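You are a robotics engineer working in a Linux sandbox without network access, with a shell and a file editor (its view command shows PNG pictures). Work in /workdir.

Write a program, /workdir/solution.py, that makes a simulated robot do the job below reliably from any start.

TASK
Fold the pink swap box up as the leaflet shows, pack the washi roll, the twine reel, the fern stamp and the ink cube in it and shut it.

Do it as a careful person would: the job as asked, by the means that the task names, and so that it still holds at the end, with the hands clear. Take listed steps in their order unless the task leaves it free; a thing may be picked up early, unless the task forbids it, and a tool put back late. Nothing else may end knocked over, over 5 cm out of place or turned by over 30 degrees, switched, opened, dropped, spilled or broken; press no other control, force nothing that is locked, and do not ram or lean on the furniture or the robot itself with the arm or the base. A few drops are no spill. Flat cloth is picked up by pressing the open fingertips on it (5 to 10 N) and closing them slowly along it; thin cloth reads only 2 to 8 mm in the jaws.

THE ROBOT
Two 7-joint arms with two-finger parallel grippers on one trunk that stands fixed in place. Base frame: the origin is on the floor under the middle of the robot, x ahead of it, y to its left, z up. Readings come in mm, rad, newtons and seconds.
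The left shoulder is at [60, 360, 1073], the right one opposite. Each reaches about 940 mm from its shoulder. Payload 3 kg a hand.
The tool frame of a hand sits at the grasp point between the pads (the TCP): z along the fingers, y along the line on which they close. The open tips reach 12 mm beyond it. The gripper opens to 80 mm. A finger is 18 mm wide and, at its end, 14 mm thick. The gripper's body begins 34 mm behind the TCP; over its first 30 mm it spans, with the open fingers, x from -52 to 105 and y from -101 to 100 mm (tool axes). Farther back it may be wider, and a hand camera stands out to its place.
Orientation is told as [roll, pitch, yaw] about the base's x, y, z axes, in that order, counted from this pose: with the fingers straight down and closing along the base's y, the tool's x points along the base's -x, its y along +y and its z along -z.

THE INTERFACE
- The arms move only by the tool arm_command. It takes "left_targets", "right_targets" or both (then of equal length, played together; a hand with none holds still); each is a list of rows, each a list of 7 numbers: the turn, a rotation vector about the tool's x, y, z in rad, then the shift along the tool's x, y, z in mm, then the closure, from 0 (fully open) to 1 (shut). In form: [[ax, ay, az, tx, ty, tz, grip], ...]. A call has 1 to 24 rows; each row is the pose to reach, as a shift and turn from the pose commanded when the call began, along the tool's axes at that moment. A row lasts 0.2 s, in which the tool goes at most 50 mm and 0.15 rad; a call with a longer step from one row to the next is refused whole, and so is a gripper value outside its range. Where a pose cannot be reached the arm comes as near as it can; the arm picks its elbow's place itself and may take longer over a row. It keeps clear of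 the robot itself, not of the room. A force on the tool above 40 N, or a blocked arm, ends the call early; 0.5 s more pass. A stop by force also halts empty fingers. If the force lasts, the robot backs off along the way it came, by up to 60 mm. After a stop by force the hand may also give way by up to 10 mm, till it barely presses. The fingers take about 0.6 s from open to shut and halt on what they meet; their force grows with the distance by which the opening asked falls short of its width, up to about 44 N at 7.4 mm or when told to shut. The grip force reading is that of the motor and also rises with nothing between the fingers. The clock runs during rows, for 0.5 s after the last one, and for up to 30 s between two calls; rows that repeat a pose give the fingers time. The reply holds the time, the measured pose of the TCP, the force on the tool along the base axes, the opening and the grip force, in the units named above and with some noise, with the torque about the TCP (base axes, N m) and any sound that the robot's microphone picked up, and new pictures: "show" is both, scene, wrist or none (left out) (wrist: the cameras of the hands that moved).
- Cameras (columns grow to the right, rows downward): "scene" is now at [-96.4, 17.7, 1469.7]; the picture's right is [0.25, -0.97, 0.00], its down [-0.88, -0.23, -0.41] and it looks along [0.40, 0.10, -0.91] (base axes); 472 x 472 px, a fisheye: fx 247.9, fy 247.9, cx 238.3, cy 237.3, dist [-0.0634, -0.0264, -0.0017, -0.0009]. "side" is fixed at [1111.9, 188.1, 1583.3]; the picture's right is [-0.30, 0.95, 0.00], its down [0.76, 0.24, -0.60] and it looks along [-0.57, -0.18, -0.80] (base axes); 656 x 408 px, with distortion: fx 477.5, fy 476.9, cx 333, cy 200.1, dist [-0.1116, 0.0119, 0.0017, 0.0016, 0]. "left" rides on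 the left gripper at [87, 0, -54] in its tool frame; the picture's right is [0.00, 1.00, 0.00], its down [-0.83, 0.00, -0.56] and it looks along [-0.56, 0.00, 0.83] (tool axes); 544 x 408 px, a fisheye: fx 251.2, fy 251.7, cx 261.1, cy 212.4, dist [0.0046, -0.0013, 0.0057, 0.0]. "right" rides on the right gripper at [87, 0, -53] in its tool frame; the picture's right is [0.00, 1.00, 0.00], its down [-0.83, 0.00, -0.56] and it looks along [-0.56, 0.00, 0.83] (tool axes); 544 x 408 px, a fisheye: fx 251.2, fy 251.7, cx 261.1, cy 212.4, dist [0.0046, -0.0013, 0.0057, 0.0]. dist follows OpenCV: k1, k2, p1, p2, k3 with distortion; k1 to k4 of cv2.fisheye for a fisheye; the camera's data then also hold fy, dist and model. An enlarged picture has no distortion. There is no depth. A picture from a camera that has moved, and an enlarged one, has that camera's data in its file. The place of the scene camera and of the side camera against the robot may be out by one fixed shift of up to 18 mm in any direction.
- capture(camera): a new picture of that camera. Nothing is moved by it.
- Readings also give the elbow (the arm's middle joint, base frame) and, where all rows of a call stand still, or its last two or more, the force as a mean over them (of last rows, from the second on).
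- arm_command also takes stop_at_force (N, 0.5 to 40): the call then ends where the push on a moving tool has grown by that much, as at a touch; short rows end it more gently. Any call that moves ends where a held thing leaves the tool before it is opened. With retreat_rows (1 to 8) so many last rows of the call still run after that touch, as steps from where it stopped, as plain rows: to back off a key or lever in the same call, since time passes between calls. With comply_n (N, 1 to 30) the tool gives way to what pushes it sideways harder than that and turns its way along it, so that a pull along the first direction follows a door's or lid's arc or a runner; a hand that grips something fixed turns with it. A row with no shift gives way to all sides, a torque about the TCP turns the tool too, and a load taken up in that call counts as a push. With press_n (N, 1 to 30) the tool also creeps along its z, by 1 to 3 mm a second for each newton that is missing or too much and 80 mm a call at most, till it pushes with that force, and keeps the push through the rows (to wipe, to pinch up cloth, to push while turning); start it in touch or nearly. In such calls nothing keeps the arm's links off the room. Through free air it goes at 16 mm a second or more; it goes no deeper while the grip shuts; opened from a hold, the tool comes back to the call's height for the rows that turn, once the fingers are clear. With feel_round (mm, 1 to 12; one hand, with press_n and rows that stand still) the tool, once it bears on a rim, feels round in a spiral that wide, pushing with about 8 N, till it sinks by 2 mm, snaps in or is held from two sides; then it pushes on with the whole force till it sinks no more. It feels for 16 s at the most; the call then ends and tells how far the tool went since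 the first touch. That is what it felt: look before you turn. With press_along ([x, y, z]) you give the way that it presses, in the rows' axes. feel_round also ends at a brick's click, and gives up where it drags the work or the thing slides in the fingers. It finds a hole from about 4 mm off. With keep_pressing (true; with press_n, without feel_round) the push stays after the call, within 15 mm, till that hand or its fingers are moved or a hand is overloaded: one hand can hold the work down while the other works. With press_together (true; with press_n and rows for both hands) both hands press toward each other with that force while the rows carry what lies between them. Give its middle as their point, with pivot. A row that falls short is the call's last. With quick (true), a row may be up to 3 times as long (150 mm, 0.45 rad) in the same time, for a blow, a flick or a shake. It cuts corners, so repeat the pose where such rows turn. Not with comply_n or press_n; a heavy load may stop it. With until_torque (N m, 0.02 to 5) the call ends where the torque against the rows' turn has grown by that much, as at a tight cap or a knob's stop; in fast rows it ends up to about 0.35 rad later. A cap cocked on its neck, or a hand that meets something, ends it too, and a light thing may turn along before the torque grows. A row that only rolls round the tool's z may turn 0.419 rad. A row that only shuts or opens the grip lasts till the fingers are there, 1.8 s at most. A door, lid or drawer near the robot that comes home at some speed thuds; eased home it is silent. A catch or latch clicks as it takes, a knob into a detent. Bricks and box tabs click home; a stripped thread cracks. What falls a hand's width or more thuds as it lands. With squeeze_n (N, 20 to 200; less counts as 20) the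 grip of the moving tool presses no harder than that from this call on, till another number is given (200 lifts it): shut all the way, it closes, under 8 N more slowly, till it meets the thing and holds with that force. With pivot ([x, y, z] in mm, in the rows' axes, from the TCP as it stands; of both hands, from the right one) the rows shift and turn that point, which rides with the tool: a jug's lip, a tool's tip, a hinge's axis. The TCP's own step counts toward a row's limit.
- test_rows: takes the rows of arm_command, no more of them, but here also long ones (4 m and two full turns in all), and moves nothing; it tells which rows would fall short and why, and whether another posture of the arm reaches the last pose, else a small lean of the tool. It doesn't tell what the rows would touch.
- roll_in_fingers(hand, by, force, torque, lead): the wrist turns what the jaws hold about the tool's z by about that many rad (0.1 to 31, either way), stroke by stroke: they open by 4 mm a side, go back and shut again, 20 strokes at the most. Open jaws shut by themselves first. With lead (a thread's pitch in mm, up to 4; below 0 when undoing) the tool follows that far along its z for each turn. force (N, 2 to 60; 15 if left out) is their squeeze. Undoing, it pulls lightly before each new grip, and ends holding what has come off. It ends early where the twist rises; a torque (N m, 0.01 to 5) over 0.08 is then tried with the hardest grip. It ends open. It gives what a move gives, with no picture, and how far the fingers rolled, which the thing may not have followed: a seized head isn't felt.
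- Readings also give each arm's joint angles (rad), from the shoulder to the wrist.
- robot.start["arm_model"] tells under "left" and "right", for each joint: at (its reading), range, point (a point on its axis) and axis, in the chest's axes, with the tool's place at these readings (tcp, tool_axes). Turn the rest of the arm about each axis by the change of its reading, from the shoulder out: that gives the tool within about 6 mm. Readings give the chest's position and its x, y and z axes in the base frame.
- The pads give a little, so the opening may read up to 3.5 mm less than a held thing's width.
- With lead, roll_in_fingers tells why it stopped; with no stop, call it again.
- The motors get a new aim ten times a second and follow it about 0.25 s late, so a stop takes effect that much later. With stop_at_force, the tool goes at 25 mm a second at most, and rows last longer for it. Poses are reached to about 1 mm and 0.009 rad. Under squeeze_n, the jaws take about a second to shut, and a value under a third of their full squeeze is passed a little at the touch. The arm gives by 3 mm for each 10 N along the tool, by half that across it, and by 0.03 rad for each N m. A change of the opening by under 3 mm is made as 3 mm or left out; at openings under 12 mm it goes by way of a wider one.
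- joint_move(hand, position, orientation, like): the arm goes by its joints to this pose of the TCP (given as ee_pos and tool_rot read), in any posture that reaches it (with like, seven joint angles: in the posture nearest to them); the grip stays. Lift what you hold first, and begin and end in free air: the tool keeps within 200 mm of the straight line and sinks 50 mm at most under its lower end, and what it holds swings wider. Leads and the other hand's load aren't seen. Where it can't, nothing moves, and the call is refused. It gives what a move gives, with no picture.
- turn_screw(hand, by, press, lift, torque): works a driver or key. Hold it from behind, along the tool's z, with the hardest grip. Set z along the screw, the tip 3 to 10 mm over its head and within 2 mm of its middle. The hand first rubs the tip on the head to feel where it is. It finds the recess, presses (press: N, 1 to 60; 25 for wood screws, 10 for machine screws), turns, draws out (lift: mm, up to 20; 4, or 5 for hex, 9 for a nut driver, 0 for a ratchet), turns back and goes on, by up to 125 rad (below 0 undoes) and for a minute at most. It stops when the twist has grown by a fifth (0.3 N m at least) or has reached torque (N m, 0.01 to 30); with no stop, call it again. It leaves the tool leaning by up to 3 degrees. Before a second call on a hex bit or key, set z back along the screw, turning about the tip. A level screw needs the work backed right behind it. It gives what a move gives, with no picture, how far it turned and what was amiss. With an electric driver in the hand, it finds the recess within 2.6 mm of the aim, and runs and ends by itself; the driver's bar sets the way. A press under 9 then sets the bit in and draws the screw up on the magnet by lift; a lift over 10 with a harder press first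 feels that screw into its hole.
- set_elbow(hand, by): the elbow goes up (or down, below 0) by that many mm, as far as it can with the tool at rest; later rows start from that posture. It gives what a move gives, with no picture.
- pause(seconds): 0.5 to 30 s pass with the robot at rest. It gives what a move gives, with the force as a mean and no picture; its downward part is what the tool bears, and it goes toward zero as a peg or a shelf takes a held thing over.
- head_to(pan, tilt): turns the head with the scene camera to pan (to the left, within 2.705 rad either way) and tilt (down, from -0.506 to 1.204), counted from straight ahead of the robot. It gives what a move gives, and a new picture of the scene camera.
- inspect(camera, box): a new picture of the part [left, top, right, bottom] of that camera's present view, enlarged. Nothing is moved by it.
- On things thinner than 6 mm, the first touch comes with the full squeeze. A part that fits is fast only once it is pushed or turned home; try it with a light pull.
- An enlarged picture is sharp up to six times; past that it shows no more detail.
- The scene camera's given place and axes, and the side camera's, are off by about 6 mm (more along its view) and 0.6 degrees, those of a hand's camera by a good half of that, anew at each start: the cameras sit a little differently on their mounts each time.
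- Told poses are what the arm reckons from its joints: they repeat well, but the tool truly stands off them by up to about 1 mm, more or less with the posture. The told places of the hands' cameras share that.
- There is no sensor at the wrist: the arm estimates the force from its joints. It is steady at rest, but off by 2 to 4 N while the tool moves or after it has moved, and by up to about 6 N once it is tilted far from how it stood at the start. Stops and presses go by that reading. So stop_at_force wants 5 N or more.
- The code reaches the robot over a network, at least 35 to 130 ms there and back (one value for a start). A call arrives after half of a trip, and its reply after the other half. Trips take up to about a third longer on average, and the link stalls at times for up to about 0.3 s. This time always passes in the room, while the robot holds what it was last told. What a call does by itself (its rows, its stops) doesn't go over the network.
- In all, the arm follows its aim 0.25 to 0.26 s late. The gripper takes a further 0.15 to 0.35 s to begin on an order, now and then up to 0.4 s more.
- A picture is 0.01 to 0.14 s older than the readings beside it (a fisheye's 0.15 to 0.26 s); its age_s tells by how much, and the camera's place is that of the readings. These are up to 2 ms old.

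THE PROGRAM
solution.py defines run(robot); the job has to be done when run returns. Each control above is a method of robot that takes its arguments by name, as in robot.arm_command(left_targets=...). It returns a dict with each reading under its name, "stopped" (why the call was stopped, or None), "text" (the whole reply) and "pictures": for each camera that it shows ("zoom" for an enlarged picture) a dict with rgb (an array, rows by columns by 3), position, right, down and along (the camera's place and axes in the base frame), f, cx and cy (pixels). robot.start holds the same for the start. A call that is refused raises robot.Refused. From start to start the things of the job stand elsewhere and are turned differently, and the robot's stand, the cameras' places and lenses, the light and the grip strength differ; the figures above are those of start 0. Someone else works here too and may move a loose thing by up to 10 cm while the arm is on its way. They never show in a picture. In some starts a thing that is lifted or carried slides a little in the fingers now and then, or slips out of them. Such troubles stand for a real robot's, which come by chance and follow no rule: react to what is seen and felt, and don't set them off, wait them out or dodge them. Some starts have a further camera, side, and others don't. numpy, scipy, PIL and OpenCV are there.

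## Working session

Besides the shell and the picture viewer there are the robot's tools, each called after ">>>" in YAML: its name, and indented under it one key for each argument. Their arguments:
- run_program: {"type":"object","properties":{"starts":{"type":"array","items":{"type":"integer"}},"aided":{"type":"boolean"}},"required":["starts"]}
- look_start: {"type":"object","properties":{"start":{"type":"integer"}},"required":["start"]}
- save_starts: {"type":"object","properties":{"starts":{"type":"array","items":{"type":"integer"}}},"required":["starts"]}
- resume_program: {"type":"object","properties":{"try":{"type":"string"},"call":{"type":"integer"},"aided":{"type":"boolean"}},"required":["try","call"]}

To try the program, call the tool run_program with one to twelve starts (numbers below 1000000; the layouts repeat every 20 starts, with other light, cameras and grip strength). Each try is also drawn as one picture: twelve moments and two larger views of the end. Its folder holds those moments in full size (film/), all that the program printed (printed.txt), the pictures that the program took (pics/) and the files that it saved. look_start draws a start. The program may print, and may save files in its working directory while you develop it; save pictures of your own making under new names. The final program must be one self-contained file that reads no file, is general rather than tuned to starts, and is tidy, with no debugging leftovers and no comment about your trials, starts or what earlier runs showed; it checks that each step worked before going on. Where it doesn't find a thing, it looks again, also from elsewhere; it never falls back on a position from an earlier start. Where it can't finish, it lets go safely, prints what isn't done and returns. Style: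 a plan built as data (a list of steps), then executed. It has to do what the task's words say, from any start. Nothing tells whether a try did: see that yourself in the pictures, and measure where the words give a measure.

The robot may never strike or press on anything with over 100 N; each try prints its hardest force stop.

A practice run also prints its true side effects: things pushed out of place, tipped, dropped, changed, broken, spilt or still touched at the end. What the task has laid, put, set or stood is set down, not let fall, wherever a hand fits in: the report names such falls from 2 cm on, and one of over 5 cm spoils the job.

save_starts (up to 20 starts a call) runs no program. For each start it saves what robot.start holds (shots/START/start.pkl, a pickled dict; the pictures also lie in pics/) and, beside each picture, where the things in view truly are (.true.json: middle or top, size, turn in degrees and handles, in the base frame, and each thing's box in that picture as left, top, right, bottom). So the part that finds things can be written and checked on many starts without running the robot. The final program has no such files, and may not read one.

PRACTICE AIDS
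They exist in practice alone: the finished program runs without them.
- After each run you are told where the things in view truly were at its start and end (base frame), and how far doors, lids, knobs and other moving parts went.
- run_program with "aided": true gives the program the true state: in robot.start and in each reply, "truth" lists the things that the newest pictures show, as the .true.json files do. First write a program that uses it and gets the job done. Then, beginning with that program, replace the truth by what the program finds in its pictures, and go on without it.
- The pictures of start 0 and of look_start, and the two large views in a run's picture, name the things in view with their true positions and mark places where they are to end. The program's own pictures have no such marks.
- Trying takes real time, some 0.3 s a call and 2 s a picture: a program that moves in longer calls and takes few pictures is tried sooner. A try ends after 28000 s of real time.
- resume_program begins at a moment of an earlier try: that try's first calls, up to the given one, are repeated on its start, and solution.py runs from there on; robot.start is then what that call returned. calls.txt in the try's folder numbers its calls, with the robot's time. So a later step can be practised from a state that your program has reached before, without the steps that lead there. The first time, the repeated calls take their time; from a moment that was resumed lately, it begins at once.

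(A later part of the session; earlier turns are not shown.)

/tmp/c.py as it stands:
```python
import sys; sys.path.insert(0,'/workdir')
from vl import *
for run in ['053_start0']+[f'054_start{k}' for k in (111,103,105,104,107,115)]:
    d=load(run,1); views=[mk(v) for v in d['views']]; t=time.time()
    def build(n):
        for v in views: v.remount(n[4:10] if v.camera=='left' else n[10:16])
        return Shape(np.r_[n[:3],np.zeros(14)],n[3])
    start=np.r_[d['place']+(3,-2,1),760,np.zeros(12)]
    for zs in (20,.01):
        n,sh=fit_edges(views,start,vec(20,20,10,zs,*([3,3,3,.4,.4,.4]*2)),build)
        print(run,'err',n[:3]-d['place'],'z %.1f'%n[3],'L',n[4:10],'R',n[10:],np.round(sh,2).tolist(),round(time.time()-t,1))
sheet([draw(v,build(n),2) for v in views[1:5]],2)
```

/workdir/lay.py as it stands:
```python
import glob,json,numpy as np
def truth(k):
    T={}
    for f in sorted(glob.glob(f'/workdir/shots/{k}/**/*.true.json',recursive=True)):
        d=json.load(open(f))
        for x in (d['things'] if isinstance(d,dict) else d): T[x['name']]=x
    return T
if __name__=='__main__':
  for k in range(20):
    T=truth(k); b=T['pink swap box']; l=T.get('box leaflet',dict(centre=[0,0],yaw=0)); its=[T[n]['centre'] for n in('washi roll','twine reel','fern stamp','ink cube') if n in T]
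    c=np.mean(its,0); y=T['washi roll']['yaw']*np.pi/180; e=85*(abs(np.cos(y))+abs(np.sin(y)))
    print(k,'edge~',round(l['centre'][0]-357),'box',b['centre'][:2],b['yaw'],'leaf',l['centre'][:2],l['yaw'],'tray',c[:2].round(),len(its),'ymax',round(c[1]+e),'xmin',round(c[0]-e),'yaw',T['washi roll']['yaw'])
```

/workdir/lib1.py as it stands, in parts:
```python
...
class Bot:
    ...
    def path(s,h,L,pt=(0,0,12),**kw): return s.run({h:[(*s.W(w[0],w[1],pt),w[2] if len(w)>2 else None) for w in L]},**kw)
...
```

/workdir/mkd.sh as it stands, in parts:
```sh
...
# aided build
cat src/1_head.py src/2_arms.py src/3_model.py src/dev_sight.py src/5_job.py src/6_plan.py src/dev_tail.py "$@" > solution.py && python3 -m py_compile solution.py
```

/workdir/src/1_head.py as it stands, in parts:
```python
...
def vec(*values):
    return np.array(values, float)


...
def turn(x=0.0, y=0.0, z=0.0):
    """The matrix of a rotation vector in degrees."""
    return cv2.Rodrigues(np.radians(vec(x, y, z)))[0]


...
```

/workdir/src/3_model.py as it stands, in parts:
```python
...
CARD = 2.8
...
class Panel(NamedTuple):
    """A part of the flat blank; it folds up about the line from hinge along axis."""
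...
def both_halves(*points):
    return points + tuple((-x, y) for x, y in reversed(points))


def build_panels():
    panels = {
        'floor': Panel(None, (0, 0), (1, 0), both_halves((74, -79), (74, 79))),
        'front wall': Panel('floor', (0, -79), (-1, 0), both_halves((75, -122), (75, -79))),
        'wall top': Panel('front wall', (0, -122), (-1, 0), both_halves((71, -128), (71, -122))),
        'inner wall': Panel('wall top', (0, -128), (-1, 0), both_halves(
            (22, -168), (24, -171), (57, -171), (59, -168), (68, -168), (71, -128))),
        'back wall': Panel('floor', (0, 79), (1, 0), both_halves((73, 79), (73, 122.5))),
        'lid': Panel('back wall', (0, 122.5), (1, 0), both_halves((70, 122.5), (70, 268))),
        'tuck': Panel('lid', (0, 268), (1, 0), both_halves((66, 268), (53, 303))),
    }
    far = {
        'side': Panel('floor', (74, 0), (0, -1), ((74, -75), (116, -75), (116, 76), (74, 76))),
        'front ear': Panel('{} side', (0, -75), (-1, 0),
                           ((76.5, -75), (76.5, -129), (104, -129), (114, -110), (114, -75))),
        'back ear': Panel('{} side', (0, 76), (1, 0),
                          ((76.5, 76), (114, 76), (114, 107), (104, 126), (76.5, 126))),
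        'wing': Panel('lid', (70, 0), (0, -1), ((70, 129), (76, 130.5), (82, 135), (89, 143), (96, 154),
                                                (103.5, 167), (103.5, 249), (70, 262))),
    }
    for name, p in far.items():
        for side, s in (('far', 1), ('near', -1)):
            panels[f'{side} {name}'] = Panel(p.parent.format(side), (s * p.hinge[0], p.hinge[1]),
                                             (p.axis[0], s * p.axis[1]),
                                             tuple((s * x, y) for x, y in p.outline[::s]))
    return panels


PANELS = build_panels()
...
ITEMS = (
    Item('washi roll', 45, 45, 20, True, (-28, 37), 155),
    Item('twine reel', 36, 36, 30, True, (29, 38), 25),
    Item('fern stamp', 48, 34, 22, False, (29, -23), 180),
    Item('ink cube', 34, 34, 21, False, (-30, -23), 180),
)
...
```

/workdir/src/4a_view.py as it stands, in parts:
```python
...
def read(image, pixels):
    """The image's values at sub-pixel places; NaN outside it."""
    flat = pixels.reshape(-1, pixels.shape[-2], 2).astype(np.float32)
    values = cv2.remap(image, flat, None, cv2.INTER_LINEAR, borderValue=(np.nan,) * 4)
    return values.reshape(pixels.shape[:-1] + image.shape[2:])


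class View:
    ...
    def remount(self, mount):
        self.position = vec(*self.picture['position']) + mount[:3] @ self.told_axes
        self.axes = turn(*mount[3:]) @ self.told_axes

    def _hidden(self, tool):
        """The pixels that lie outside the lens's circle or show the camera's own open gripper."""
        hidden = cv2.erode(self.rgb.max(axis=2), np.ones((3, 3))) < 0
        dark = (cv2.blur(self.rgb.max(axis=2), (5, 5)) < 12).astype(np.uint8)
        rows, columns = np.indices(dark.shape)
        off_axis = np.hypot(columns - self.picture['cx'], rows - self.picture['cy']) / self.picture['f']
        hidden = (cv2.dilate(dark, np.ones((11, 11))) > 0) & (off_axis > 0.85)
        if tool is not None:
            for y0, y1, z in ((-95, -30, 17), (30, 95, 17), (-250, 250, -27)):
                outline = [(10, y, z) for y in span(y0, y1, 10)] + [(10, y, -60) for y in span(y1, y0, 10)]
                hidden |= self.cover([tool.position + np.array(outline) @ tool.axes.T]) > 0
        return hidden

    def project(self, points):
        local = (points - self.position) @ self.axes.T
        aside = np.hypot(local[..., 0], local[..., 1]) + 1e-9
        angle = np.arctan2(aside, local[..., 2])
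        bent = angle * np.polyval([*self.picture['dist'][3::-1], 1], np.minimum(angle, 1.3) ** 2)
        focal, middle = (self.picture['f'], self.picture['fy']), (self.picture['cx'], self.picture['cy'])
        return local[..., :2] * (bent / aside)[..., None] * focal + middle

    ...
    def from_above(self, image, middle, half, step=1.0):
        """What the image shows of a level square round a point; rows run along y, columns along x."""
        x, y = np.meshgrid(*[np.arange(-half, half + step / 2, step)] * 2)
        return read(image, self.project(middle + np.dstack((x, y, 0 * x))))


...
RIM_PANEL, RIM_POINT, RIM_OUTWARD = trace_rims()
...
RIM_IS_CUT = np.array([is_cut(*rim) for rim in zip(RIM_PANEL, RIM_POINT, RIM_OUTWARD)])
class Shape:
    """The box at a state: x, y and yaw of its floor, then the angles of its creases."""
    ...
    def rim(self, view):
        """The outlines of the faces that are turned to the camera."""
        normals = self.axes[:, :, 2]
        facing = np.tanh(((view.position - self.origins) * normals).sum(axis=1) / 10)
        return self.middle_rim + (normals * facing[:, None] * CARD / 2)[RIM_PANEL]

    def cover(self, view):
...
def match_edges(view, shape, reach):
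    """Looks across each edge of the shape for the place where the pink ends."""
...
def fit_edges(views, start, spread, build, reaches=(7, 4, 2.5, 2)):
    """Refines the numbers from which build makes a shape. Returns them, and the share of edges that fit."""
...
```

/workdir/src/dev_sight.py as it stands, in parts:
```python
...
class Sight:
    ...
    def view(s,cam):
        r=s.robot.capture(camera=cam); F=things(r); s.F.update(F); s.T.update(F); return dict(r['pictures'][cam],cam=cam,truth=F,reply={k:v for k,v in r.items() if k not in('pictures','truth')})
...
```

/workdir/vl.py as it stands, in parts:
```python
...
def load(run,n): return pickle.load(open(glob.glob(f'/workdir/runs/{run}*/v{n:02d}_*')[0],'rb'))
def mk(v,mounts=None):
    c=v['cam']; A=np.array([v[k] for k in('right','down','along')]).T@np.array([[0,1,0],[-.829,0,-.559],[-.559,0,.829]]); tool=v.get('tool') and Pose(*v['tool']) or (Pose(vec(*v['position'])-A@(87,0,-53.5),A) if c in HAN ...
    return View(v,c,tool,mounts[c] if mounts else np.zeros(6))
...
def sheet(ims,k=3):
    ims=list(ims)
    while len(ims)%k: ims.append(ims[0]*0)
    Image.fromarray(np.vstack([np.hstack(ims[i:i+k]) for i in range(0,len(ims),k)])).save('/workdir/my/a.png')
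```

```bash
cd /workdir; cat > /tmp/e.py <<'E'
import sys; sys.path.insert(0,'/workdir')
from vl import *
acc={}
for run in ['053_start0']+[f'054_start{k}' for k in (111,103,105,104,107,115)]:
    d=load(run,1); views=[mk(v) for v in d['views']]
    def build(n):
        for v in views: v.remount(n[4:10] if v.camera=='left' else n[10:16])
        return Shape(np.r_[n[:3],np.zeros(14)],n[3])
    start=np.r_[d['place'],760,np.zeros(12)]
    n,sh=fit_edges(views,start,vec(1,1,.3,.01,*([2,2,2,.4,.4,.4]*2)),build)
    print(run,'err',n[:3]-d['place'],'L',n[4:10],'R',n[10:])
    s=build(n)
    for v in views:
        w,nm,pl,_=match_edges(v,s,4); rim=s.rim(v)[w]
        p0=(v.project(rim)*nm).sum(1); p1=(v.project(rim+s.outward[w])*nm).sum(1)
        sight=rim-v.position; sight/=np.linalg.norm(sight,axis=1,keepdims=True); f=(s.outward[w]*sight).sum(1)
        for i,a,b,c in zip(w,(pl-p0)/(p1-p0),p1-p0,f):
            if b>.4: acc.setdefault(i,[]).append((a,b,c))
names=list(PANELS); last=None; grp={}
for i in sorted(acc):
    grp.setdefault((names[RIM_PANEL[i]],tuple(np.round(RIM_OUTWARD[i,:2],2))),[]).append(i)
for (nm,o),ii in grp.items():
    A=np.vstack([acc[i] for i in ii]); f=A[:,2]
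    print(nm,np.array(o),RIM_POINT[ii[0],:2],RIM_POINT[ii[-1],:2],len(A),'facing %.1f away %.1f'%(np.median(A[f<-.1,0]) if (f<-.1).any() else 9.9,np.median(A[f>.1,0]) if (f>.1).any() else 9.9),np.array([np.median(np.array(acc[i])[:,0]) for i in ii])[::max(1,len(ii)//5)])
E
python3 /tmp/e.py | cut -c1-200
```

```text
053_start0 err [-1.  -1.7 -0.4] L [ 0.7  0.1 -0.5  0.3  0.  -0.2] R [-0.8  2.2  4.9  0.3  0.2 -0.1]
054_start111 err [ 0.1 -2.   0. ] L [-1.  -0.2  4.   0.5  0.3  0.2] R [-0.5  1.5 -0.9  0.3 -0.1  0.2]
054_start103 err [-1.1 -0.1 -0.1] L [ 0.3  0.8  6.7  0.6  0.2 -0.2] R [1.6 2.3 5.6 0.3 0.  0.3]
054_start105 err [ 0.8 -0.9  0.1] L [ 1.   0.1  3.3  0.2  0.  -0.1] R [ 2.4 -0.1  1.5 -0.   0.2  0. ]
054_start104 err [ 0.7 -0.1  0. ] L [ 2.8 -0.1 -4.   0.  -0.3 -0.2] R [-0.2 -1.1  3.  -0.2 -0.1 -0. ]
054_start107 err [-0.4 -0.2 -0.2] L [ 0.5  2.1  0.5  0.   0.1 -0.4] R [-2.8  3.1  1.2  0.3  0.   0.1]
054_start115 err [-1.  -1.6 -0.2] L [1.2 1.9 5.7 0.  0.  0.3] R [2.3 0.  3.9 0.1 0.1 0. ]
floor [-1.  0.] [-74.  -76.5] [-74.  -76.5] 2 facing -1.1 away 9.9 [-1.1]
front wall [-1.  0.] [-75.  -81.4] [ -75.  -119.6] 18 facing -1.8 away 9.9 [-1.9 -2.  -1.4 -1.8 -1.6 -1.6 -1.5 -2.  -3.5]
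front wall [ 0. -1.] [ -72.5 -122. ] [  72.5 -122. ] 64 facing 1.5 away -1.7 [ 0.1 -0.1]
wall top [1. 0.] [  71. -125.] [  71. -125.] 24 facing 0.2 away -0.8 [-0.5]
wall top [-1.  0.] [ -71. -125.] [ -71. -125.] 35 facing -0.3 away -0.2 [-0.3]
wall top [ 0. -1.] [ -68.5 -128. ] [ -68.5 -128. ] 2 facing 9.9 away 5.4 [5.4]
inner wall [-0.8 -0.6] [  23.  -169.5] [ -58.  -169.5] 82 facing 0.3 away -1.3 [-0.3 -0.7]
inner wall [ 0. -1.] [  26.4 -171. ] [  19.6 -168. ] 1130 facing 1.3 away -0.6 [0.1 0.3 0.3 0.3 0.4 0.4]
inner wall [ 0.8 -0.6] [  58.  -169.5] [ -23.  -169.5] 83 facing 0.1 away -0.8 [-0.6 -0.4]
inner wall [ 1.  -0.1] [  68.2 -165.5] [  70.8 -130.5] 351 facing 0.1 away -0.3 [-0.3 -0.2 -0.2 -0.2 -0.2 -0.2 -0.3 -0.5]
inner wall [-1.  -0.1] [ -70.8 -130.5] [ -68.2 -165.5] 368 facing -0.3 away -0.1 [-0.4 -0.2 -0.2 -0.3 -0.1 -0.2 -0.1 -0.2]
back wall [0. 1.] [ 70.5 122.5] [-70.5 122.5] 31 facing 2.4 away 0.1 [0.1 0.2]
back wall [-1.  0.] [-73.  120.1] [-73.   81.4] 9 facing -0.6 away 9.9 [-0.8 -0.9 -1.1 -1.1 -0.5 -0.6 -0.4 -0.5 -0.5]
lid [1. 0.] [ 70. 125.] [ 70.  265.5] 93 facing -0.1 away -0.2 [-0.2 -0.8  5.4  1.3 -0.3]
lid [0. 1.] [ 67.5 268. ] [-67.5 268. ] 48 facing 3.7 away 1.7 [1.7 3.5 2.8 1.6]
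lid [-1.  0.] [-70.  265.5] [-70. 125.] 83 facing 0.5 away -0.4 [-0.4  1.3 -0.7 -0.2]
tuck [0.9 0.3] [ 65.1 270.5] [ 53.9 300.5] 194 facing -0.1 away -0.5 [-0.4 -1.  -0.8 -0.6 -0.6 -0.4 -0.3]
tuck [0. 1.] [ 50.5 303. ] [-50.5 303. ] 386 facing 3.2 away 1.1 [1.2 1.4 1.2 1.3 1.2 1.1]
tuck [-0.9  0.3] [-53.9 300.5] [-65.1 270.5] 201 facing -0.8 away -0.5 [-0.2 -0.3 -0.4 -0.5 -0.6 -0.8 -0.2]
far side [1. 0.] [116.  -72.5] [116.   73.5] 1018 facing 0.2 away 0.0 [-0.2  0.2  0.   0.1  0.1]
far side [0. 1.] [113.4  76. ] [113.4  76. ] 4 facing 9.9 away 1.0 [1.]
near side [0. 1.] [-76.6  76. ] [-76.6  76. ] 1 facing 9.9 away 1.4 [1.4]
near side [-1.  0.] [-116.    73.5] [-116.   -72.5] 1075 facing 0.0 away 0.1 [-0.1  0.   0.2  0.2  0.1]
near side [ 0. -1.] [-113.4  -75. ] [-113.4  -75. ] 3 facing 9.9 away 0.2 [0.2]
far front ear [-1.  0.] [ 76.5 -77.5] [  76.5 -126.5] 149 facing -1.8 away -0.7 [-1.3 -1.8 -1.9 -2.2 -2.1 -0.4]
far front ear [ 0. -1.] [  78.8 -129. ] [ 101.7 -129. ] 212 facing 2.1 away 0.2 [1.  1.2 1.1 1.1 1.2 1.1]
far front ear [ 0.9 -0.5] [ 105.2 -126.6] [ 112.8 -112.4] 148 facing 0.8 away 0.4 [0.6 0.5 0.5 0.3]
far front ear [1. 0.] [ 114.  -107.5] [114.  -77.5] 254 facing 0.5 away 0.1 [0.1 0.2 0.2 0.2 0.1 0.1 0.4]
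near front ear [-1.  0.] [-114.   -77.5] [-114.  -107.5] 299 facing 0.3 away 0.3 [0.6 0.3 0.3 0.4 0.3 0.3 0.3]
near front ear [-0.9 -0.5] [-112.8 -112.4] [-105.2 -126.6] 160 facing 1.1 away 0.3 [0.5 0.7 0.8 0.8]
near front ear [ 0. -1.] [-101.7 -129. ] [ -78.8 -129. ] 252 facing 2.1 away 0.4 [1.2 1.2 1.1 1.2 1.1 1.2]
near front ear [1. 0.] [ -76.5 -126.5] [-76.5 -77.5] 122 facing -1.7 away -0.1 [-0.2 -2.5 -2.4 -2.7 -2.  -1.7]
far back ear [1. 0.] [114.   78.6] [114.  104.4] 209 facing 0.1 away 0.0 [ 0.4  0.1  0.  -0.  -0.  -0. ]
far back ear [0.9 0.5] [112.8 109.4] [105.2 123.6] 117 facing 0.5 away -0.0 [-0.1  0.1  0.   0.3]
far back ear [0. 1.] [101.7 126. ] [ 78.8 126. ] 181 facing 1.9 away 0.4 [0.4 0.5 0.6 0.5 0.6 0.5]
far back ear [-1.  0.] [ 76.5 123.5] [76.5 78.5] 128 facing -1.3 away -0.3 [-0.4 -1.5 -1.5 -1.3 -1.1]
near back ear [0. 1.] [-78.8 126. ] [-101.7  126. ] 192 facing 2.0 away 0.3 [0.4 0.6 0.6 0.6 0.7 0.5]
near back ear [-0.9  0.5] [-105.2  123.6] [-112.8  109.4] 128 facing 0.5 away 0.2 [0.4 0.2 0.2 0.1]
near back ear [-1.  0.] [-114.   104.4] [-114.    78.6] 210 facing 0.3 away 0.2 [0.1 0.2 0.3 0.2 0.1 0.6]
near back ear [1. 0.] [-76.5  78.5] [-76.5 123.5] 95 facing -1.3 away -0.9 [-1.3 -1.2 -1.4 -1.3 -1.5]
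far wing [ 0.2 -1. ] [ 73.  129.8] [ 73.  129.8] 32 facing 0.1 away -1.7 [-0.1]
far wing [ 0.6 -0.8] [ 77.5 131.6] [ 80.5 133.9] 60 facing 0.3 away -0.9 [-0.1  0.1]
far wing [ 0.8 -0.7] [ 83.8 137. ] [ 87.2 141. ] 70 facing 0.8 away -0.0 [0.5 0.6]
far wing [ 0.8 -0.5] [ 90.2 144.8] [ 94.8 152.2] 113 facing 1.2 away 0.3 [0.9 0.9 0.9]
far wing [ 0.9 -0.5] [ 97.2 156.2] [102.2 164.8] 113 facing 0.7 away -0.0 [ 0.8  0.5 -0. ]
far wing [1. 0.] [103.5 169.6] [103.5 246.4] 561 facing -0.2 away 0.1 [-0.1  0.1  0.   0.  -0.  -0.2]
far wing [0.4 0.9] [101.1 249.9] [ 72.4 261.1] 149 facing 1.9 away 0.4 [0.5 0.7 0.6 0.7 0.7 0.7 0.7]
near wing [-0.4  0.9] [-72.4 261.1] [-101.1  249.9] 135 facing 2.2 away 0.6 [0.9 0.9 0.9 1.1 0.9 1.1 0.7]
near wing [-1.  0.] [-103.5  246.4] [-103.5  169.6] 493 facing -0.1 away 0.0 [-0.1  0.1 -0.   0.   0.2 -0. ]
near wing [-0.9 -0.5] [-102.2  164.8] [-97.2 156.2] 102 facing 0.8 away 0.1 [0.  0.5 0.8]
near wing [-0.8 -0.5] [-94.8 152.2] [-90.2 144.8] 108 facing 1.3 away 0.3 [1.1 1.  1. ]
near wing [-0.8 -0.7] [-87.2 141. ] [-83.8 137. ] 73 facing 1.0 away 0.0 [0.8 0.6]
near wing [-0.6 -0.8] [-80.5 133.9] [-77.5 131.6] 65 facing 0.2 away -0.6 [ 0.2 -0.1]
near wing [-0.2 -1. ] [-73.  129.8] [-73.  129.8] 31 facing 0.1 away -1.8 [-0.]
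```

```bash
cd /workdir; python3 - <<'E'
import re
p='src/3_model.py'; s=open(p).read()
s=s.replace("(22, -168), (24, -171), (57, -171), (59, -168), (68, -168), (71, -128))","(22, -167.7), (24, -170.5), (57, -170.5), (59, -167.7), (68, -167.7), (70.7, -128))")
s=s.replace("'lid': Panel('back wall', (0, 122.5), (1, 0), both_halves((70, 122.5), (70, 268))),","'lid': Panel('back wall', (0, 122.5), (1, 0), both_halves((70, 122.5), (70, 269.5))),")
s=s.replace("'tuck': Panel('lid', (0, 268), (1, 0), both_halves((66, 268), (53, 303))),","'tuck': Panel('lid', (0, 269.5), (1, 0), both_halves((65, 269.5), (52.5, 304))),")
s=s.replace("((76.5, -75), (76.5, -129), (104, -129), (114, -110), (114, -75))","((77, -75), (77, -129.3), (104.3, -129.3), (114, -110.5), (114, -75))")
s=s.replace("((76.5, 76), (114, 76), (114, 107), (104, 126), (76.5, 126))","((77, 76), (114, 76), (114, 107), (104, 126.3), (77, 126.3))")
s=s.replace("((70, 129), (76, 130.5), (82, 135), (89, 143), (96, 154),","((70, 130), (76, 131.5), (82, 135.5), (89, 143), (96, 153.5),")
s=s.replace("(103.5, 167), (103.5, 249), (70, 262))","(103.5, 167), (103.5, 249.5), (70, 262.5))")
open(p,'w').write(s)
p='src/4a_view.py'; s=open(p).read()
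s=s.replace("""        hidden = cv2.erode(self.rgb.max(axis=2), np.ones((3, 3))) < 0
""","")
s=s.replace('''        """The outlines of the faces that are turned to the camera."""
        normals = self.axes[:, :, 2]
        facing = np.tanh(((view.position - self.origins) * normals).sum(axis=1) / 10)
        return self.middle_rim + (normals * facing[:, None] * CARD / 2)[RIM_PANEL]
''','''        """The outlines of the pink: the faces turned to the camera, and the cuts along the flutes."""
        normals = self.axes[:, :, 2]
        facing = np.tanh(((view.position - self.origins) * normals).sum(axis=1) / 10)
        cut_shown = np.clip(((view.position - self.middle_rim) * self.outward).sum(axis=1) / 10, 0, 1)
        depth = CARD * (0.5 - cut_shown * RIM_IS_CUT * RIM_OUTWARD[:, 1] ** 2)
        return self.middle_rim + (normals * facing[:, None])[RIM_PANEL] * depth[:, None]
''')
open(p,'w').write(s)
E
python3 /tmp/c.py; python3 /tmp/e.py | cut -c1-200 | awk '{ if ($0 ~ /facing/) { for(i=1;i<=NF;i++) if($i=="facing" && $(i-1)>100) print } }'
```

```text
053_start0 err [-0.9 -1.2 -0.3] z 757.7 L [ 0.5 -0.5  1.3  0.2  0.1 -0.1] R [-1.6  1.   6.7  0.3  0.1  0. ] [0.86, 0.98, 1.0, 0.99, 0.93, 0.99, 0.95] 0.7
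053_start0 err [-1.  -1.5 -0.4] z 760.0 L [ 0.9  0.6 -0.6  0.2  0.1 -0.2] R [-0.8  1.9  4.7  0.3  0.2 -0.1] [0.86, 0.97, 1.0, 0.98, 0.94, 0.99, 0.95] 1.3
054_start111 err [ 0.1 -2.   0.1] z 758.3 L [-0.9 -0.7  5.4  0.5  0.4  0.3] R [-0.5  0.6  0.6  0.2 -0.1  0.2] [0.98, 0.99, 0.98, 0.98, 0.97, 0.99, 0.93] 0.7
054_start111 err [ 0. -2.  0.] z 760.0 L [-0.7  0.2  4.   0.5  0.4  0.2] R [-0.2  1.4 -0.9  0.2 -0.   0.2] [0.98, 0.99, 0.98, 0.98, 0.97, 0.99, 0.93] 1.3
054_start103 err [-1.1 -0.1 -0.1] z 760.2 L [ 0.4  1.1  6.4  0.5  0.2 -0.2] R [1.4 2.  5.4 0.3 0.  0.2] [0.87, 0.98, 1.0, 0.98, 0.96, 0.98, 0.96] 0.6
054_start103 err [-1.  -0.1 -0.1] z 760.0 L [ 0.4  1.   6.6  0.5  0.2 -0.2] R [1.3 2.  5.6 0.3 0.  0.2] [0.87, 0.98, 0.99, 0.98, 0.96, 0.98, 0.95] 1.3
054_start105 err [ 0.7 -1.   0.1] z 760.6 L [ 1.   0.9  2.7  0.1  0.  -0.1] R [ 2.5 -0.1  1.  -0.   0.2  0. ] [0.99, 0.99, 0.98, 0.99, 0.97, 0.99, 0.9] 0.6
054_start105 err [ 0.8 -1.   0.1] z 760.0 L [ 1.   0.5  3.2  0.1  0.  -0.1] R [ 2.4 -0.3  1.5 -0.   0.2  0. ] [0.99, 0.99, 0.99, 0.99, 0.97, 1.0, 0.9] 1.2
054_start104 err [ 0.7 -0.   0. ] z 757.6 L [ 3.1 -1.1 -2.2 -0.  -0.3 -0.2] R [-0.8 -2.3  5.4 -0.2 -0.1  0. ] [0.92, 0.99, 0.99, 0.98, 0.87, 1.0, 0.92] 0.6
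054_start104 err [ 0.7 -0.1 -0. ] z 760.0 L [ 3.2  0.2 -4.2 -0.  -0.2 -0.2] R [-0.4 -1.3  3.1 -0.2 -0.1 -0. ] [0.91, 0.99, 0.99, 0.97, 0.89, 1.0, 0.92] 1.3
054_start107 err [-0.4 -0.4 -0.2] z 759.8 L [ 0.4  2.4  0.6 -0.   0.1 -0.4] R [-3.   3.1  1.3  0.3  0.   0.1] [0.92, 1.0, 0.99, 0.99, 0.97, 1.0, 0.95] 0.6
054_start107 err [-0.4 -0.4 -0.2] z 760.0 L [ 0.4  2.5  0.5 -0.   0.1 -0.4] R [-3.   3.1  1.1  0.3  0.   0.1] [0.92, 1.0, 0.99, 0.99, 0.97, 1.0, 0.95] 1.3
054_start115 err [-1.  -1.2 -0.2] z 759.5 L [ 1.3  2.2  6.  -0.1  0.   0.3] R [ 2.1 -0.4  4.3  0.1  0.1  0. ] [0.91, 0.98, 0.98, 0.98, 0.98, 0.99, 0.97] 0.7
054_start115 err [-1.  -1.3 -0.2] z 760.0 L [ 1.4  2.4  5.6 -0.1  0.   0.3] R [ 2.3 -0.2  3.8  0.1  0.1 -0. ] [0.9, 0.98, 0.98, 0.98, 0.98, 0.99, 0.97] 1.3
inner wall [ 0. -1.] [  26.4 -170.5] [  19.6 -167.7] 1129 facing 0.1 away -0.1 [-0.4  0.2 -0.   0.4 -0.   0.1]
inner wall [ 1.  -0.1] [  68.2 -165.2] [  70.5 -130.5] 357 facing 0.1 away -0.1 [-0.2 -0.1 -0.1 -0.1 -0.1 -0.1 -0.  -0.2]
inner wall [-1.  -0.1] [ -70.5 -130.5] [ -68.2 -165.2] 372 facing -0.0 away 0.0 [-0.2  0.  -0.1 -0.1  0.1  0.  -0.  -0.1]
back wall [-1.  0.] [-73.  120.1] [-73.   81.4] 117 facing -0.1 away 9.9 [-0.2 -0.1 -0.2 -0.1 -0.1 -0.1 -0.1 -0.1  0.1]
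lid [-1.  0.] [-70. 267.] [-70. 125.] 101 facing 0.6 away -0.5 [-0.5  0.6 -0.5 -0.3]
tuck [0.9 0.3] [ 64.1 272. ] [ 53.4 301.5] 193 facing 0.1 away -0.3 [-0.4 -0.5 -0.3 -0.3 -0.3 -0.1 -0.1]
tuck [0. 1.] [ 50. 304.] [-50. 304.] 386 facing 1.7 away 0.3 [0.6 0.5 0.3 0.6 0.5 0.5]
tuck [-0.9  0.3] [-53.4 301.5] [-64.1 272. ] 202 facing -0.5 away -0.2 [ 0.   0.  -0.1 -0.2 -0.3 -0.4 -0.2]
far side [1. 0.] [116.  -72.5] [116.   73.5] 1018 facing 0.2 away 0.1 [-0.1  0.2  0.1  0.1  0.1]
near side [-1.  0.] [-116.    73.5] [-116.   -72.5] 1074 facing 0.1 away 0.1 [-0.   0.   0.2  0.1  0.1]
far front ear [-1.  0.] [ 77.  -77.5] [  77.  -126.8] 149 facing -1.2 away -0.2 [-0.8 -1.2 -1.4 -1.9 -1.6  0.1]
far front ear [ 0. -1.] [  79.7 -129.3] [ 101.6 -129.3] 178 facing 0.1 away -0.0 [0.1 0.1 0.1 0.1 0.4]
far front ear [ 0.9 -0.5] [ 105.5 -127. ] [ 112.8 -112.8] 147 facing 0.5 away 0.2 [0.2 0.2 0.2 0.2]
far front ear [1. 0.] [ 114. -108.] [114.  -77.5] 254 facing 0.5 away 0.1 [0.  0.2 0.2 0.2 0.1 0.1 0.4]
near front ear [-1.  0.] [-114.   -77.5] [-114. -108.] 298 facing 0.3 away 0.3 [0.6 0.3 0.2 0.3 0.3 0.3 0.2]
near front ear [-0.9 -0.5] [-112.8 -112.8] [-105.5 -127. ] 160 facing 0.6 away 0.0 [0.2 0.4 0.4 0.4]
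near front ear [ 0. -1.] [-101.6 -129.3] [ -79.7 -129.3] 210 facing -0.0 away 0.1 [0.  0.1 0.1 0.2 0.3]
near front ear [1. 0.] [ -77.  -126.8] [-77.  -77.5] 122 facing -1.1 away 0.4 [ 0.2 -1.7 -1.9 -1.9 -1.5 -1.1]
far back ear [1. 0.] [114.   78.6] [114.  104.4] 209 facing 0.1 away 0.1 [ 0.4  0.1  0.1  0.1 -0.  -0. ]
far back ear [0.9 0.5] [112.8 109.4] [105.2 123.9] 118 facing 0.4 away -0.0 [-0.1  0.1  0.   0.2]
far back ear [0. 1.] [101.3 126.3] [ 79.7 126.3] 153 facing -0.3 away 0.1 [-0.1  0.  -0.   0.1 -0.1]
far back ear [-1.  0.] [ 77.  123.8] [77.  78.5] 211 facing -0.5 away 0.2 [ 0.1 -0.7 -0.5 -0.5 -0.5]
near back ear [0. 1.] [-79.7 126.3] [-101.3  126.3] 163 facing -0.2 away 0.1 [-0.1  0.1  0.2  0.1  0. ]
near back ear [-0.9  0.5] [-105.2  123.9] [-112.8  109.4] 129 facing 0.3 away 0.1 [0.3 0.2 0.1 0.1]
near back ear [-1.  0.] [-114.   104.4] [-114.    78.6] 210 facing 0.4 away 0.2 [0.2 0.2 0.2 0.2 0.1 0.6]
near back ear [1. 0.] [-77.   78.5] [-77.  123.8] 235 facing -0.8 away -0.5 [-0.9 -0.7 -0.8 -1.  -0.7]
far wing [ 0.8 -0.6] [ 90.2 144.8] [ 94.8 151.8] 110 facing 0.8 away 0.2 [0.6 0.7 0.6]
far wing [ 0.9 -0.5] [ 97.2 155.8] [102.2 164.8] 113 facing 0.4 away 0.0 [ 0.5  0.3 -0.1]
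far wing [1. 0.] [103.5 169.6] [103.5 246.9] 561 facing -0.1 away 0.1 [ 0.   0.1  0.1  0.   0.1 -0.2]
far wing [0.4 0.9] [101.1 250.4] [ 72.4 261.6] 149 facing 1.0 away 0.1 [0.2 0.4 0.6 0.5 0.6 0.4 0.4]
near wing [-0.4  0.9] [-72.4 261.6] [-101.1  250.4] 135 facing 1.7 away 0.4 [0.7 0.6 0.6 0.6 0.7 0.7 0.3]
near wing [-1.  0.] [-103.5  246.9] [-103.5  169.6] 492 facing 0.0 away 0.1 [-0.1  0.1  0.   0.   0.2  0.1]
near wing [-0.9 -0.5] [-102.2  164.8] [-97.2 155.8] 102 facing 0.4 away 0.1 [-0.   0.3  0.5]
near wing [-0.8 -0.6] [-94.8 151.8] [-90.2 144.8] 108 facing 0.8 away 0.2 [0.7 0.6 0.6]
```

```bash
cd /workdir; for r in runs/054* runs/053*; do echo $r; grep -m7 -A0 "drag_blank" $r/trace.txt | sed -n 4,7p | cut -c1-140; done; cat t2.py | head -80
```

```text
runs/054_start103
38.8 drag_blank:495 l [ 9.7 20.5  3.1] F[-1.   0.2  1. ] w80.0 stopped in row 6 (left hand): the force on the tool changed by as much
40.8 drag_blank:495 l [10.2 20.4  3. ] F[-2.4  1.   9.5] w80.0 
44.5 drag_blank:497 l [-38.1 -57.2   3. ] F[1.  3.7 9.7] w80.0 
runs/054_start104
40.2 drag_blank:495 l [10.5 20.1  3.4] F[ 2.  -2.5  1.5] w79.9 stopped in row 6 (left hand): the force on the tool changed by as much
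42.2 drag_blank:495 l [10.6 20.1  3.2] F[-0.1 -0.5  9.9] w79.9 
46.2 drag_blank:497 l [ -5.6 -39.    3.1] F[-0.4  1.2 11.4] w79.9 
--
runs/054_start105
38.9 drag_blank:495 l [10.  19.8  3. ] F[ 0.2 -1.   0.8] w80.0 stopped in row 6 (left hand): the force on the tool changed by as much
40.9 drag_blank:495 l [10.  19.6  2.8] F[-3.2  1.1 10.7] w79.8 
42.9 drag_blank:497 l [-11.2  52.4   2.9] F[ 2.5 -4.5  7.6] w79.6 
runs/054_start107
38.6 drag_blank:495 l [10.3 19.3  3.4] F[ 2.2 -0.7  1.6] w80.0 stopped in row 6 (left hand): the force on the tool changed by as much
40.6 drag_blank:495 l [10.4 19.1  3.2] F[-0.4  0.3  9. ] w80.0 
42.2 drag_blank:497 l [-5.9 27.2  3.2] F[ 3.9 -1.9 10.9] w80.0 
runs/054_start111
37.9 drag_blank:495 l [ 9.5 20.2  3.5] F[-0.6 -0.7 -0.5] w79.9 stopped in row 5 (left hand): the force on the tool changed by as much
39.8 drag_blank:495 l [ 9.8 20.2  3.4] F[-4.3 -0.1  8.9] w79.9 
44.0 drag_blank:497 l [-18.5 -80.5   3.3] F[1.  3.  8.1] w79.9 
runs/054_start115
runs/053_start0
38.3 drag_blank:495 l [10.1 19.6  3.3] F[-0.4 -0.   0.5] w79.9 stopped in row 6 (left hand): the force on the tool changed by as much
40.2 drag_blank:495 l [10.5 19.6  3.1] F[-2.5  1.4 11.3] w79.9 
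44.4 drag_blank:497 l [-92.2  47.3   3.4] F[ 3.5 -2.   7.4] w79.9 
--
# kinematic check of the whole plan on a layout
import sys,numpy as np,traceback
import fake as F
from lay import truth
src=''.join(open('src/'+f).read() for f in('1_head.py','2_arms.py','3_model.py'))+'\nclass Sight:\n    def __init__(s,r): pass\n'+open('src/5_job.py').read()+open('src/6_plan.py').read()
G={}; exec(compile(src,'steps_all','exec'),G); globals().update({k:v for k,v in G.items() if k[0]!='_'})
class R(F.Fake):
    class Refused(Exception): pass
    def joint_move(s,hand,like,**k):
        s.q[hand]=F.iks(hand,*s.cmd[hand],like)[0]; return s.reply()
    def arm_command(s,left_targets=None,right_targets=None,**kw):
        T={h:t for h,t in(('left',left_targets),('right',right_targets)) if t}; c0=dict(s.cmd); worst=(999,); err=(0,); lim=(9,); leaf=(999,); reach=(0,)
        for i in range(len(next(iter(T.values())))):
            moved=False
            for h in T:
                r=T[h][i]; p,Rm=c0[h]; new=(p+Rm@F.V(*r[3:6]),Rm@F.Rot.from_rotvec(r[:3]).as_matrix()); s.w[h]=80*(1-r[6])
                d=np.linalg.norm(new[0]-s.cmd[h][0]); a=F.Rot.from_matrix(s.cmd[h][1].T@new[1]).magnitude()
                assert d<50 and a<0.15,(d,a)
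                if d<1e-6 and a<1e-6: continue
                s.cmd[h]=new; s.acc[h]+=d+300*a
                if s.acc[h]<25 and i<len(T[h])-1: continue
                s.acc[h]=0; moved=True
                pp,RR=s.cmd[h]; dv=RR.T@(F.V(60,360 if h=='left' else -360,1073)-(pp-207*RR[:,2])); rc=np.hypot(np.hypot(*dv[:2])-88,dv[2]); reach=max(reach,(round(rc),h))
                if rc>694: pp=pp-(rc-694)*(pp-F.V(60,360 if h=='left' else -360,pp[2]))/np.linalg.norm((pp-F.V(60,360 if h=='left' else -360,pp[2])))
                q0=s.q[h]; s.q[h],e=F.iks(h,pp,RR,s.q[h])
                if e>20: s.q[h]=F.ik(h,pp,RR,F.V(*F.AM[h]['at']),60)[0]
                err=max(err,(round(e),h)); rg=F.V(*F.AM[h]['range']); m=np.minimum(s.q[h]-rg[:,0],rg[:,1]-s.q[h]); lim=min(lim,(round(float(m.min()),2),h,int(m.argmin())+1))
                for x in F.spheres(h,s.q[h],s.w[h]):
                    z=np.clip(x[2]-760,0,246); z=np.clip(z+.43*(x[0]-(s.edge+285+z*.57)),0,246); leaf=min(leaf,(round(np.hypot(s.edge+285+z*.57-x[0],x[2]-760-z)-x[3]),h,x[4]))
            if moved: worst=min(worst,F.gap(s.q['left'],s.q['right'],s.w['left'],s.w['right']))
            s.t+=.2
        s.t+=.5
        bad=[f'reach {reach}']*(reach[0]>690)+[f'gap {worst}']*(worst[0]<GAP)+[f'err {err}']*(err[0]>2)+[f'lim {lim}']*(lim[0]<0.04)+[f'leaf {leaf}']*(leaf[0]<25)
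        if bad:
            fr=[f for f in traceback.extract_stack() if 'steps' in f.filename and f.name not in('go','move','fly','jaws','bear','rise','press')][-1]
            m=f"   {s.step}|{fr.name}:{fr.lineno} {'/'.join(T)} "+' '.join(bad)
            key=(s.step,fr.name,fr.lineno)
            if key!=s.lastm: print(m.replace("'","")[:150]); s.lastm=key
        r=s.reply()
        if kw.get('squeeze_n',200)<200: r['right_width']=s.fakew
        return r
import os; GAP=int(os.environ.get('GAP',35))
EDGES={2:480,5:358,10:558,14:458,15:498,19:498}
for k in map(int,sys.argv[1].split(',')):
    T=truth(k); edge=T['box leaflet']['centre'][0]-357 if 'box leaflet' in T else EDGES[k]; b=T['pink swap box']
    c=np.mean([T[i.name]['centre'] for i in ITEMS],0); y=T['washi roll']['yaw']
    r=R(); r.acc={'left':0,'right':0}; r.edge=edge; r.step='survey'; r.lastm=''; job=Job(r); s=job.sight
    s.table=760.; s.edge_yaw=0; s.edge_at=lambda y:edge; s.tray_end=c[1]+85*(abs(cos(y))+abs(sin(y))); s.place=vec(*b['centre'][:2],b['yaw']); s.angles={n:0 for n in PANELS}
    for n in('spot_blank','view','calibrate','find_tray','find_box'): setattr(s,n,lambda *a:None)
    def fi(job,item):
        t=T[item.name]; r.fakew=item.width; return Spot(vec(*t['centre'][:2],764),t['yaw']),wrap(t['yaw']+(45 if item.is_round else 0),90,90 if item.length==item.width else 180)
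    s.find_item=fi
    print('LAYOUT',k,'edge',edge,'stations',[job.station(n)[:2].round().tolist() for n in STATIONS])
    only=sys.argv[2:] 
    if not only or 'survey' in only: survey(job)
    for st in PLAN:
        r.step=st.name[:22]; r.fakew=9.4
        if st.is_done(job): continue
        go=not only or any(o in st.name for o in only)
        if go:
            if only: job.stand_back()
            try: st.act(job,*st.arguments)
            except Trouble as t: print('   trouble',st.name,t)
        if st.act in(drag_blank,move_box): s.place=job.station(*st.arguments)
        if st.act is pack: job.packed.add(st.arguments[0].name)
        s.angles.update({n:(60 if n=='lid' else 90 if n in('back wall',) or 'side' in n or 'ear' in n else (lo+hi)/2) for n,(lo,hi) in st.goal.items()})
        if 'back ears in' in st.name: s.angles['far side']=70
        if 'raise the front' in st.name: s.angles['front wall']=50
        if st.act is raise_back_wall: s.angles.update({'back wall':7,'lid':6})
        if go: job.stand_back()
    print('   time',round(r.t))
```

```bash
cd /workdir; ls runs/054_start10[345] | head -60; cat > /tmp/f.py <<'E'
import sys; sys.path.insert(0,'/workdir')
from vl import *
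ims=[]
for run in ['053_start0']+[f'054_start{k}' for k in (111,103,105,104,107,115)]:
    d=load(run,2); v=mk(d['views'][0]); T=d['views'][0]['truth']
    c=np.mean([T[i.name]['centre'] for i in ITEMS if i.name in T],0)
    ims.append(np.nan_to_num(v.from_above(v.rgb,vec(*c[:2],784),110,.5)).astype(np.uint8))
sheet(ims,4)
E
python3 /tmp/f.py
```

```text
runs/054_start103:
calls.txt
film
film.png
pics
printed.txt
solution.py
start.pkl
trace.txt
v01_calib.pkl
v02_tray.pkl
v03_box.pkl
v04_item_washi.pkl
v05_item_washi.pkl
v06_item_washi.pkl

runs/054_start104:
calls.txt
film
film.png
pics
printed.txt
solution.py
start.pkl
trace.txt
v01_calib.pkl
v02_tray.pkl
v03_box.pkl
v04_box.pkl
v05_box.pkl
v06_box.pkl

runs/054_start105:
calls.txt
film
film.png
pics
printed.txt
solution.py
start.pkl
trace.txt
v01_calib.pkl
v02_tray.pkl
v03_box.pkl
v04_item_washi.pkl
v05_item_washi.pkl
v06_item_twine.pkl
v07_item_fern.pkl
v08_item_ink.pkl
```

View /workdir/my/a.png

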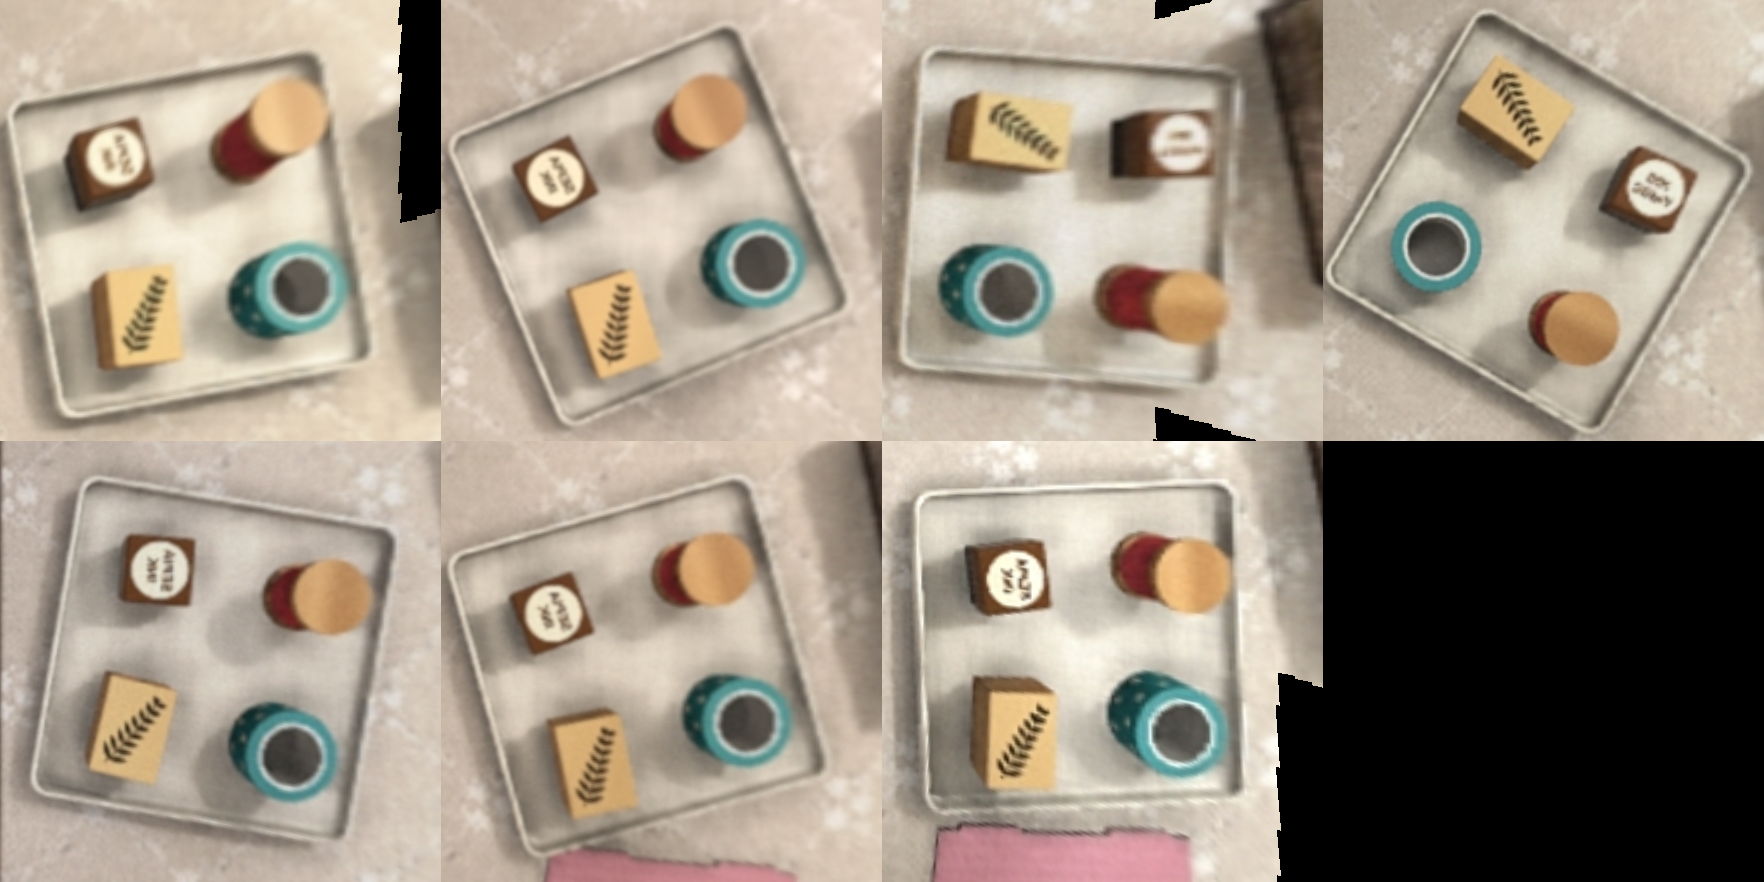

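```bash
cd /workdir; cat > /tmp/g.py <<'E'
import sys; sys.path.insert(0,'/workdir')
from vl import *
np.set_printoptions(precision=2)
def mounts(run):
    d=load(run,1); views=[mk(v) for v in d['views']]
    def build(n):
        for v in views: v.remount(n[4:10] if v.camera=='left' else n[10:16])
        return Shape(np.r_[n[:3],np.zeros(14)],n[3])
    n,sh=fit_edges(views,np.r_[d['place'],760,np.zeros(12)],vec(20,20,10,.01,*([3,3,3,.4,.4,.4]*2)),build)
    return dict(left=n[4:10],right=n[10:])
ims={i.name:[] for i in ITEMS}
for run in ['053_start0']+[f'054_start{k}' for k in (111,103,105,104,107,115)]:
    M=mounts(run); d=load(run,2); v=mk(d['views'][0],M); T=d['views'][0]['truth']
    for it in ITEMS:
        t=T[it.name]; g=np.arange(-40,40.1,.5); x,y=np.meshgrid(g,g)
        P=vec(*t['centre'][:2],764+it.height)+np.dstack((x,y,0*x))@turn(z=t['yaw']).T
        im=read(v.rgb,v.project(P)); ims[it.name].append(im)
        r=np.hypot(x,y); bg=np.nanmedian(im[(r>33)],0); L=np.log(im+20)-np.log(bg+20); med=lambda m:np.nanmedian(L[m],0)
        box=np.maximum(abs(x)-it.length/2,abs(y)-it.width/2)
        print(run[-3:],it.name[:5],t['yaw'],bg.round(),*({'w':[med((r>18)&(r<21)),med((r>14.5)&(r<15.5)),med(r<12)],'t':[med(r<15)],'f':[med((box<-1.5)&(box>-4)),np.nanmean(L[r<6],0)],'i':[med((box<-1)&(r>17)),med((r<12.5)&(r>11)),np.nanmean(L[r<8],0)]}[it.name[0]]))
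sheet([np.nan_to_num(i).astype(np.uint8) for k in ims.values() for i in k+[np.nanmean(k,0)]],8)
E
python3 /tmp/g.py | sort -k2,2 -s
```

```text
rt0 fern  -96.0 [228. 217. 195.] [ 0.04 -0.05 -0.28] [-0.32 -0.4  -0.63]
111 fern  -108.0 [200. 187. 171.] [ 0.14  0.02 -0.22] [-0.22 -0.36 -0.6 ]
103 fern  8.0 [195. 185. 169.] [ 0.14  0.08 -0.12] [-0.26 -0.31 -0.52]
105 fern  34.0 [178. 167. 151.] [ 0.19  0.1  -0.12] [-0.25 -0.37 -0.61]
104 fern  -76.0 [182. 172. 160.] [ 0.16  0.05 -0.19] [-0.27 -0.37 -0.62]
107 fern  -101.0 [175. 162. 146.] [ 0.16  0.04 -0.19] [-0.21 -0.34 -0.59]
115 fern  -88.0 [179. 171. 157.] [ 0.23  0.13 -0.08] [-0.19 -0.32 -0.59]
rt0 ink c -105.0 [206. 194. 174.] [-0.45 -0.65 -0.79] [0.14 0.15 0.12] [ 0.04  0.02 -0.03]
111 ink c -117.0 [203. 191. 175.] [-0.59 -0.87 -1.09] [0.19 0.18 0.11] [ 0.01 -0.02 -0.1 ]
103 ink c -1.0 [151. 139. 122.] [-0.17 -0.33 -0.43] [0.38 0.41 0.46] [0.29 0.29 0.31]
105 ink c 25.0 [188. 179. 163.] [-0.46 -0.76 -0.99] [0.2  0.23 0.23] [ 0.   -0.01 -0.02]
104 ink c -85.0 [191. 181. 171.] [-0.58 -0.91 -1.2 ] [0.15 0.17 0.15] [-0.03 -0.04 -0.08]
107 ink c -110.0 [203. 190. 174.] [-0.6  -0.92 -1.21] [0.14 0.16 0.12] [-0.07 -0.08 -0.14]
115 ink c -97.0 [221. 212. 197.] [-0.54 -0.78 -1.01] [0.12 0.14 0.1 ] [-0.09 -0.12 -0.17]
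rt0 twine -100.0 [219. 204. 182.] [ 0.05 -0.08 -0.26]
111 twine -112.0 [202. 187. 170.] [ 0.02 -0.17 -0.39]
103 twine 4.0 [199. 191. 177.] [-0.01 -0.22 -0.51]
105 twine 30.0 [190. 181. 165.] [-0.08 -0.3  -0.6 ]
104 twine -80.0 [199. 187. 176.] [-0.01 -0.2  -0.49]
107 twine -105.0 [206. 191. 175.] [-0.02 -0.21 -0.47]
115 twine -92.0 [218. 210. 196.] [-0.  -0.2 -0.5]
rt0 washi -100.0 [216. 202. 181.] [-0.5  -0.13 -0.08] [-0.28 -0.08 -0.02] [-0.72 -0.71 -0.69]
111 washi -112.0 [202. 190. 174.] [-0.64 -0.19 -0.13] [-0.12 -0.03  0.01] [-0.8  -0.8  -0.79]
103 washi 4.0 [201. 194. 180.] [-0.71 -0.25 -0.2 ] [-0.2  -0.11 -0.07] [-0.8  -0.84 -0.85]
105 washi 30.0 [200. 192. 176.] [-0.82 -0.29 -0.23] [-0.2  -0.08 -0.04] [-0.8 -0.8 -0.8]
104 washi -80.0 [186. 177. 166.] [-0.74 -0.22 -0.16] [-0.14 -0.04  0.01] [-0.89 -0.88 -0.87]
107 washi -105.0 [194. 181. 165.] [-0.65 -0.18 -0.12] [-0.17 -0.04  0.01] [-0.78 -0.78 -0.77]
115 washi -92.0 [215. 207. 193.] [-0.49 -0.18 -0.13] [-0.51 -0.18 -0.13] [-0.79 -0.78 -0.77]
```

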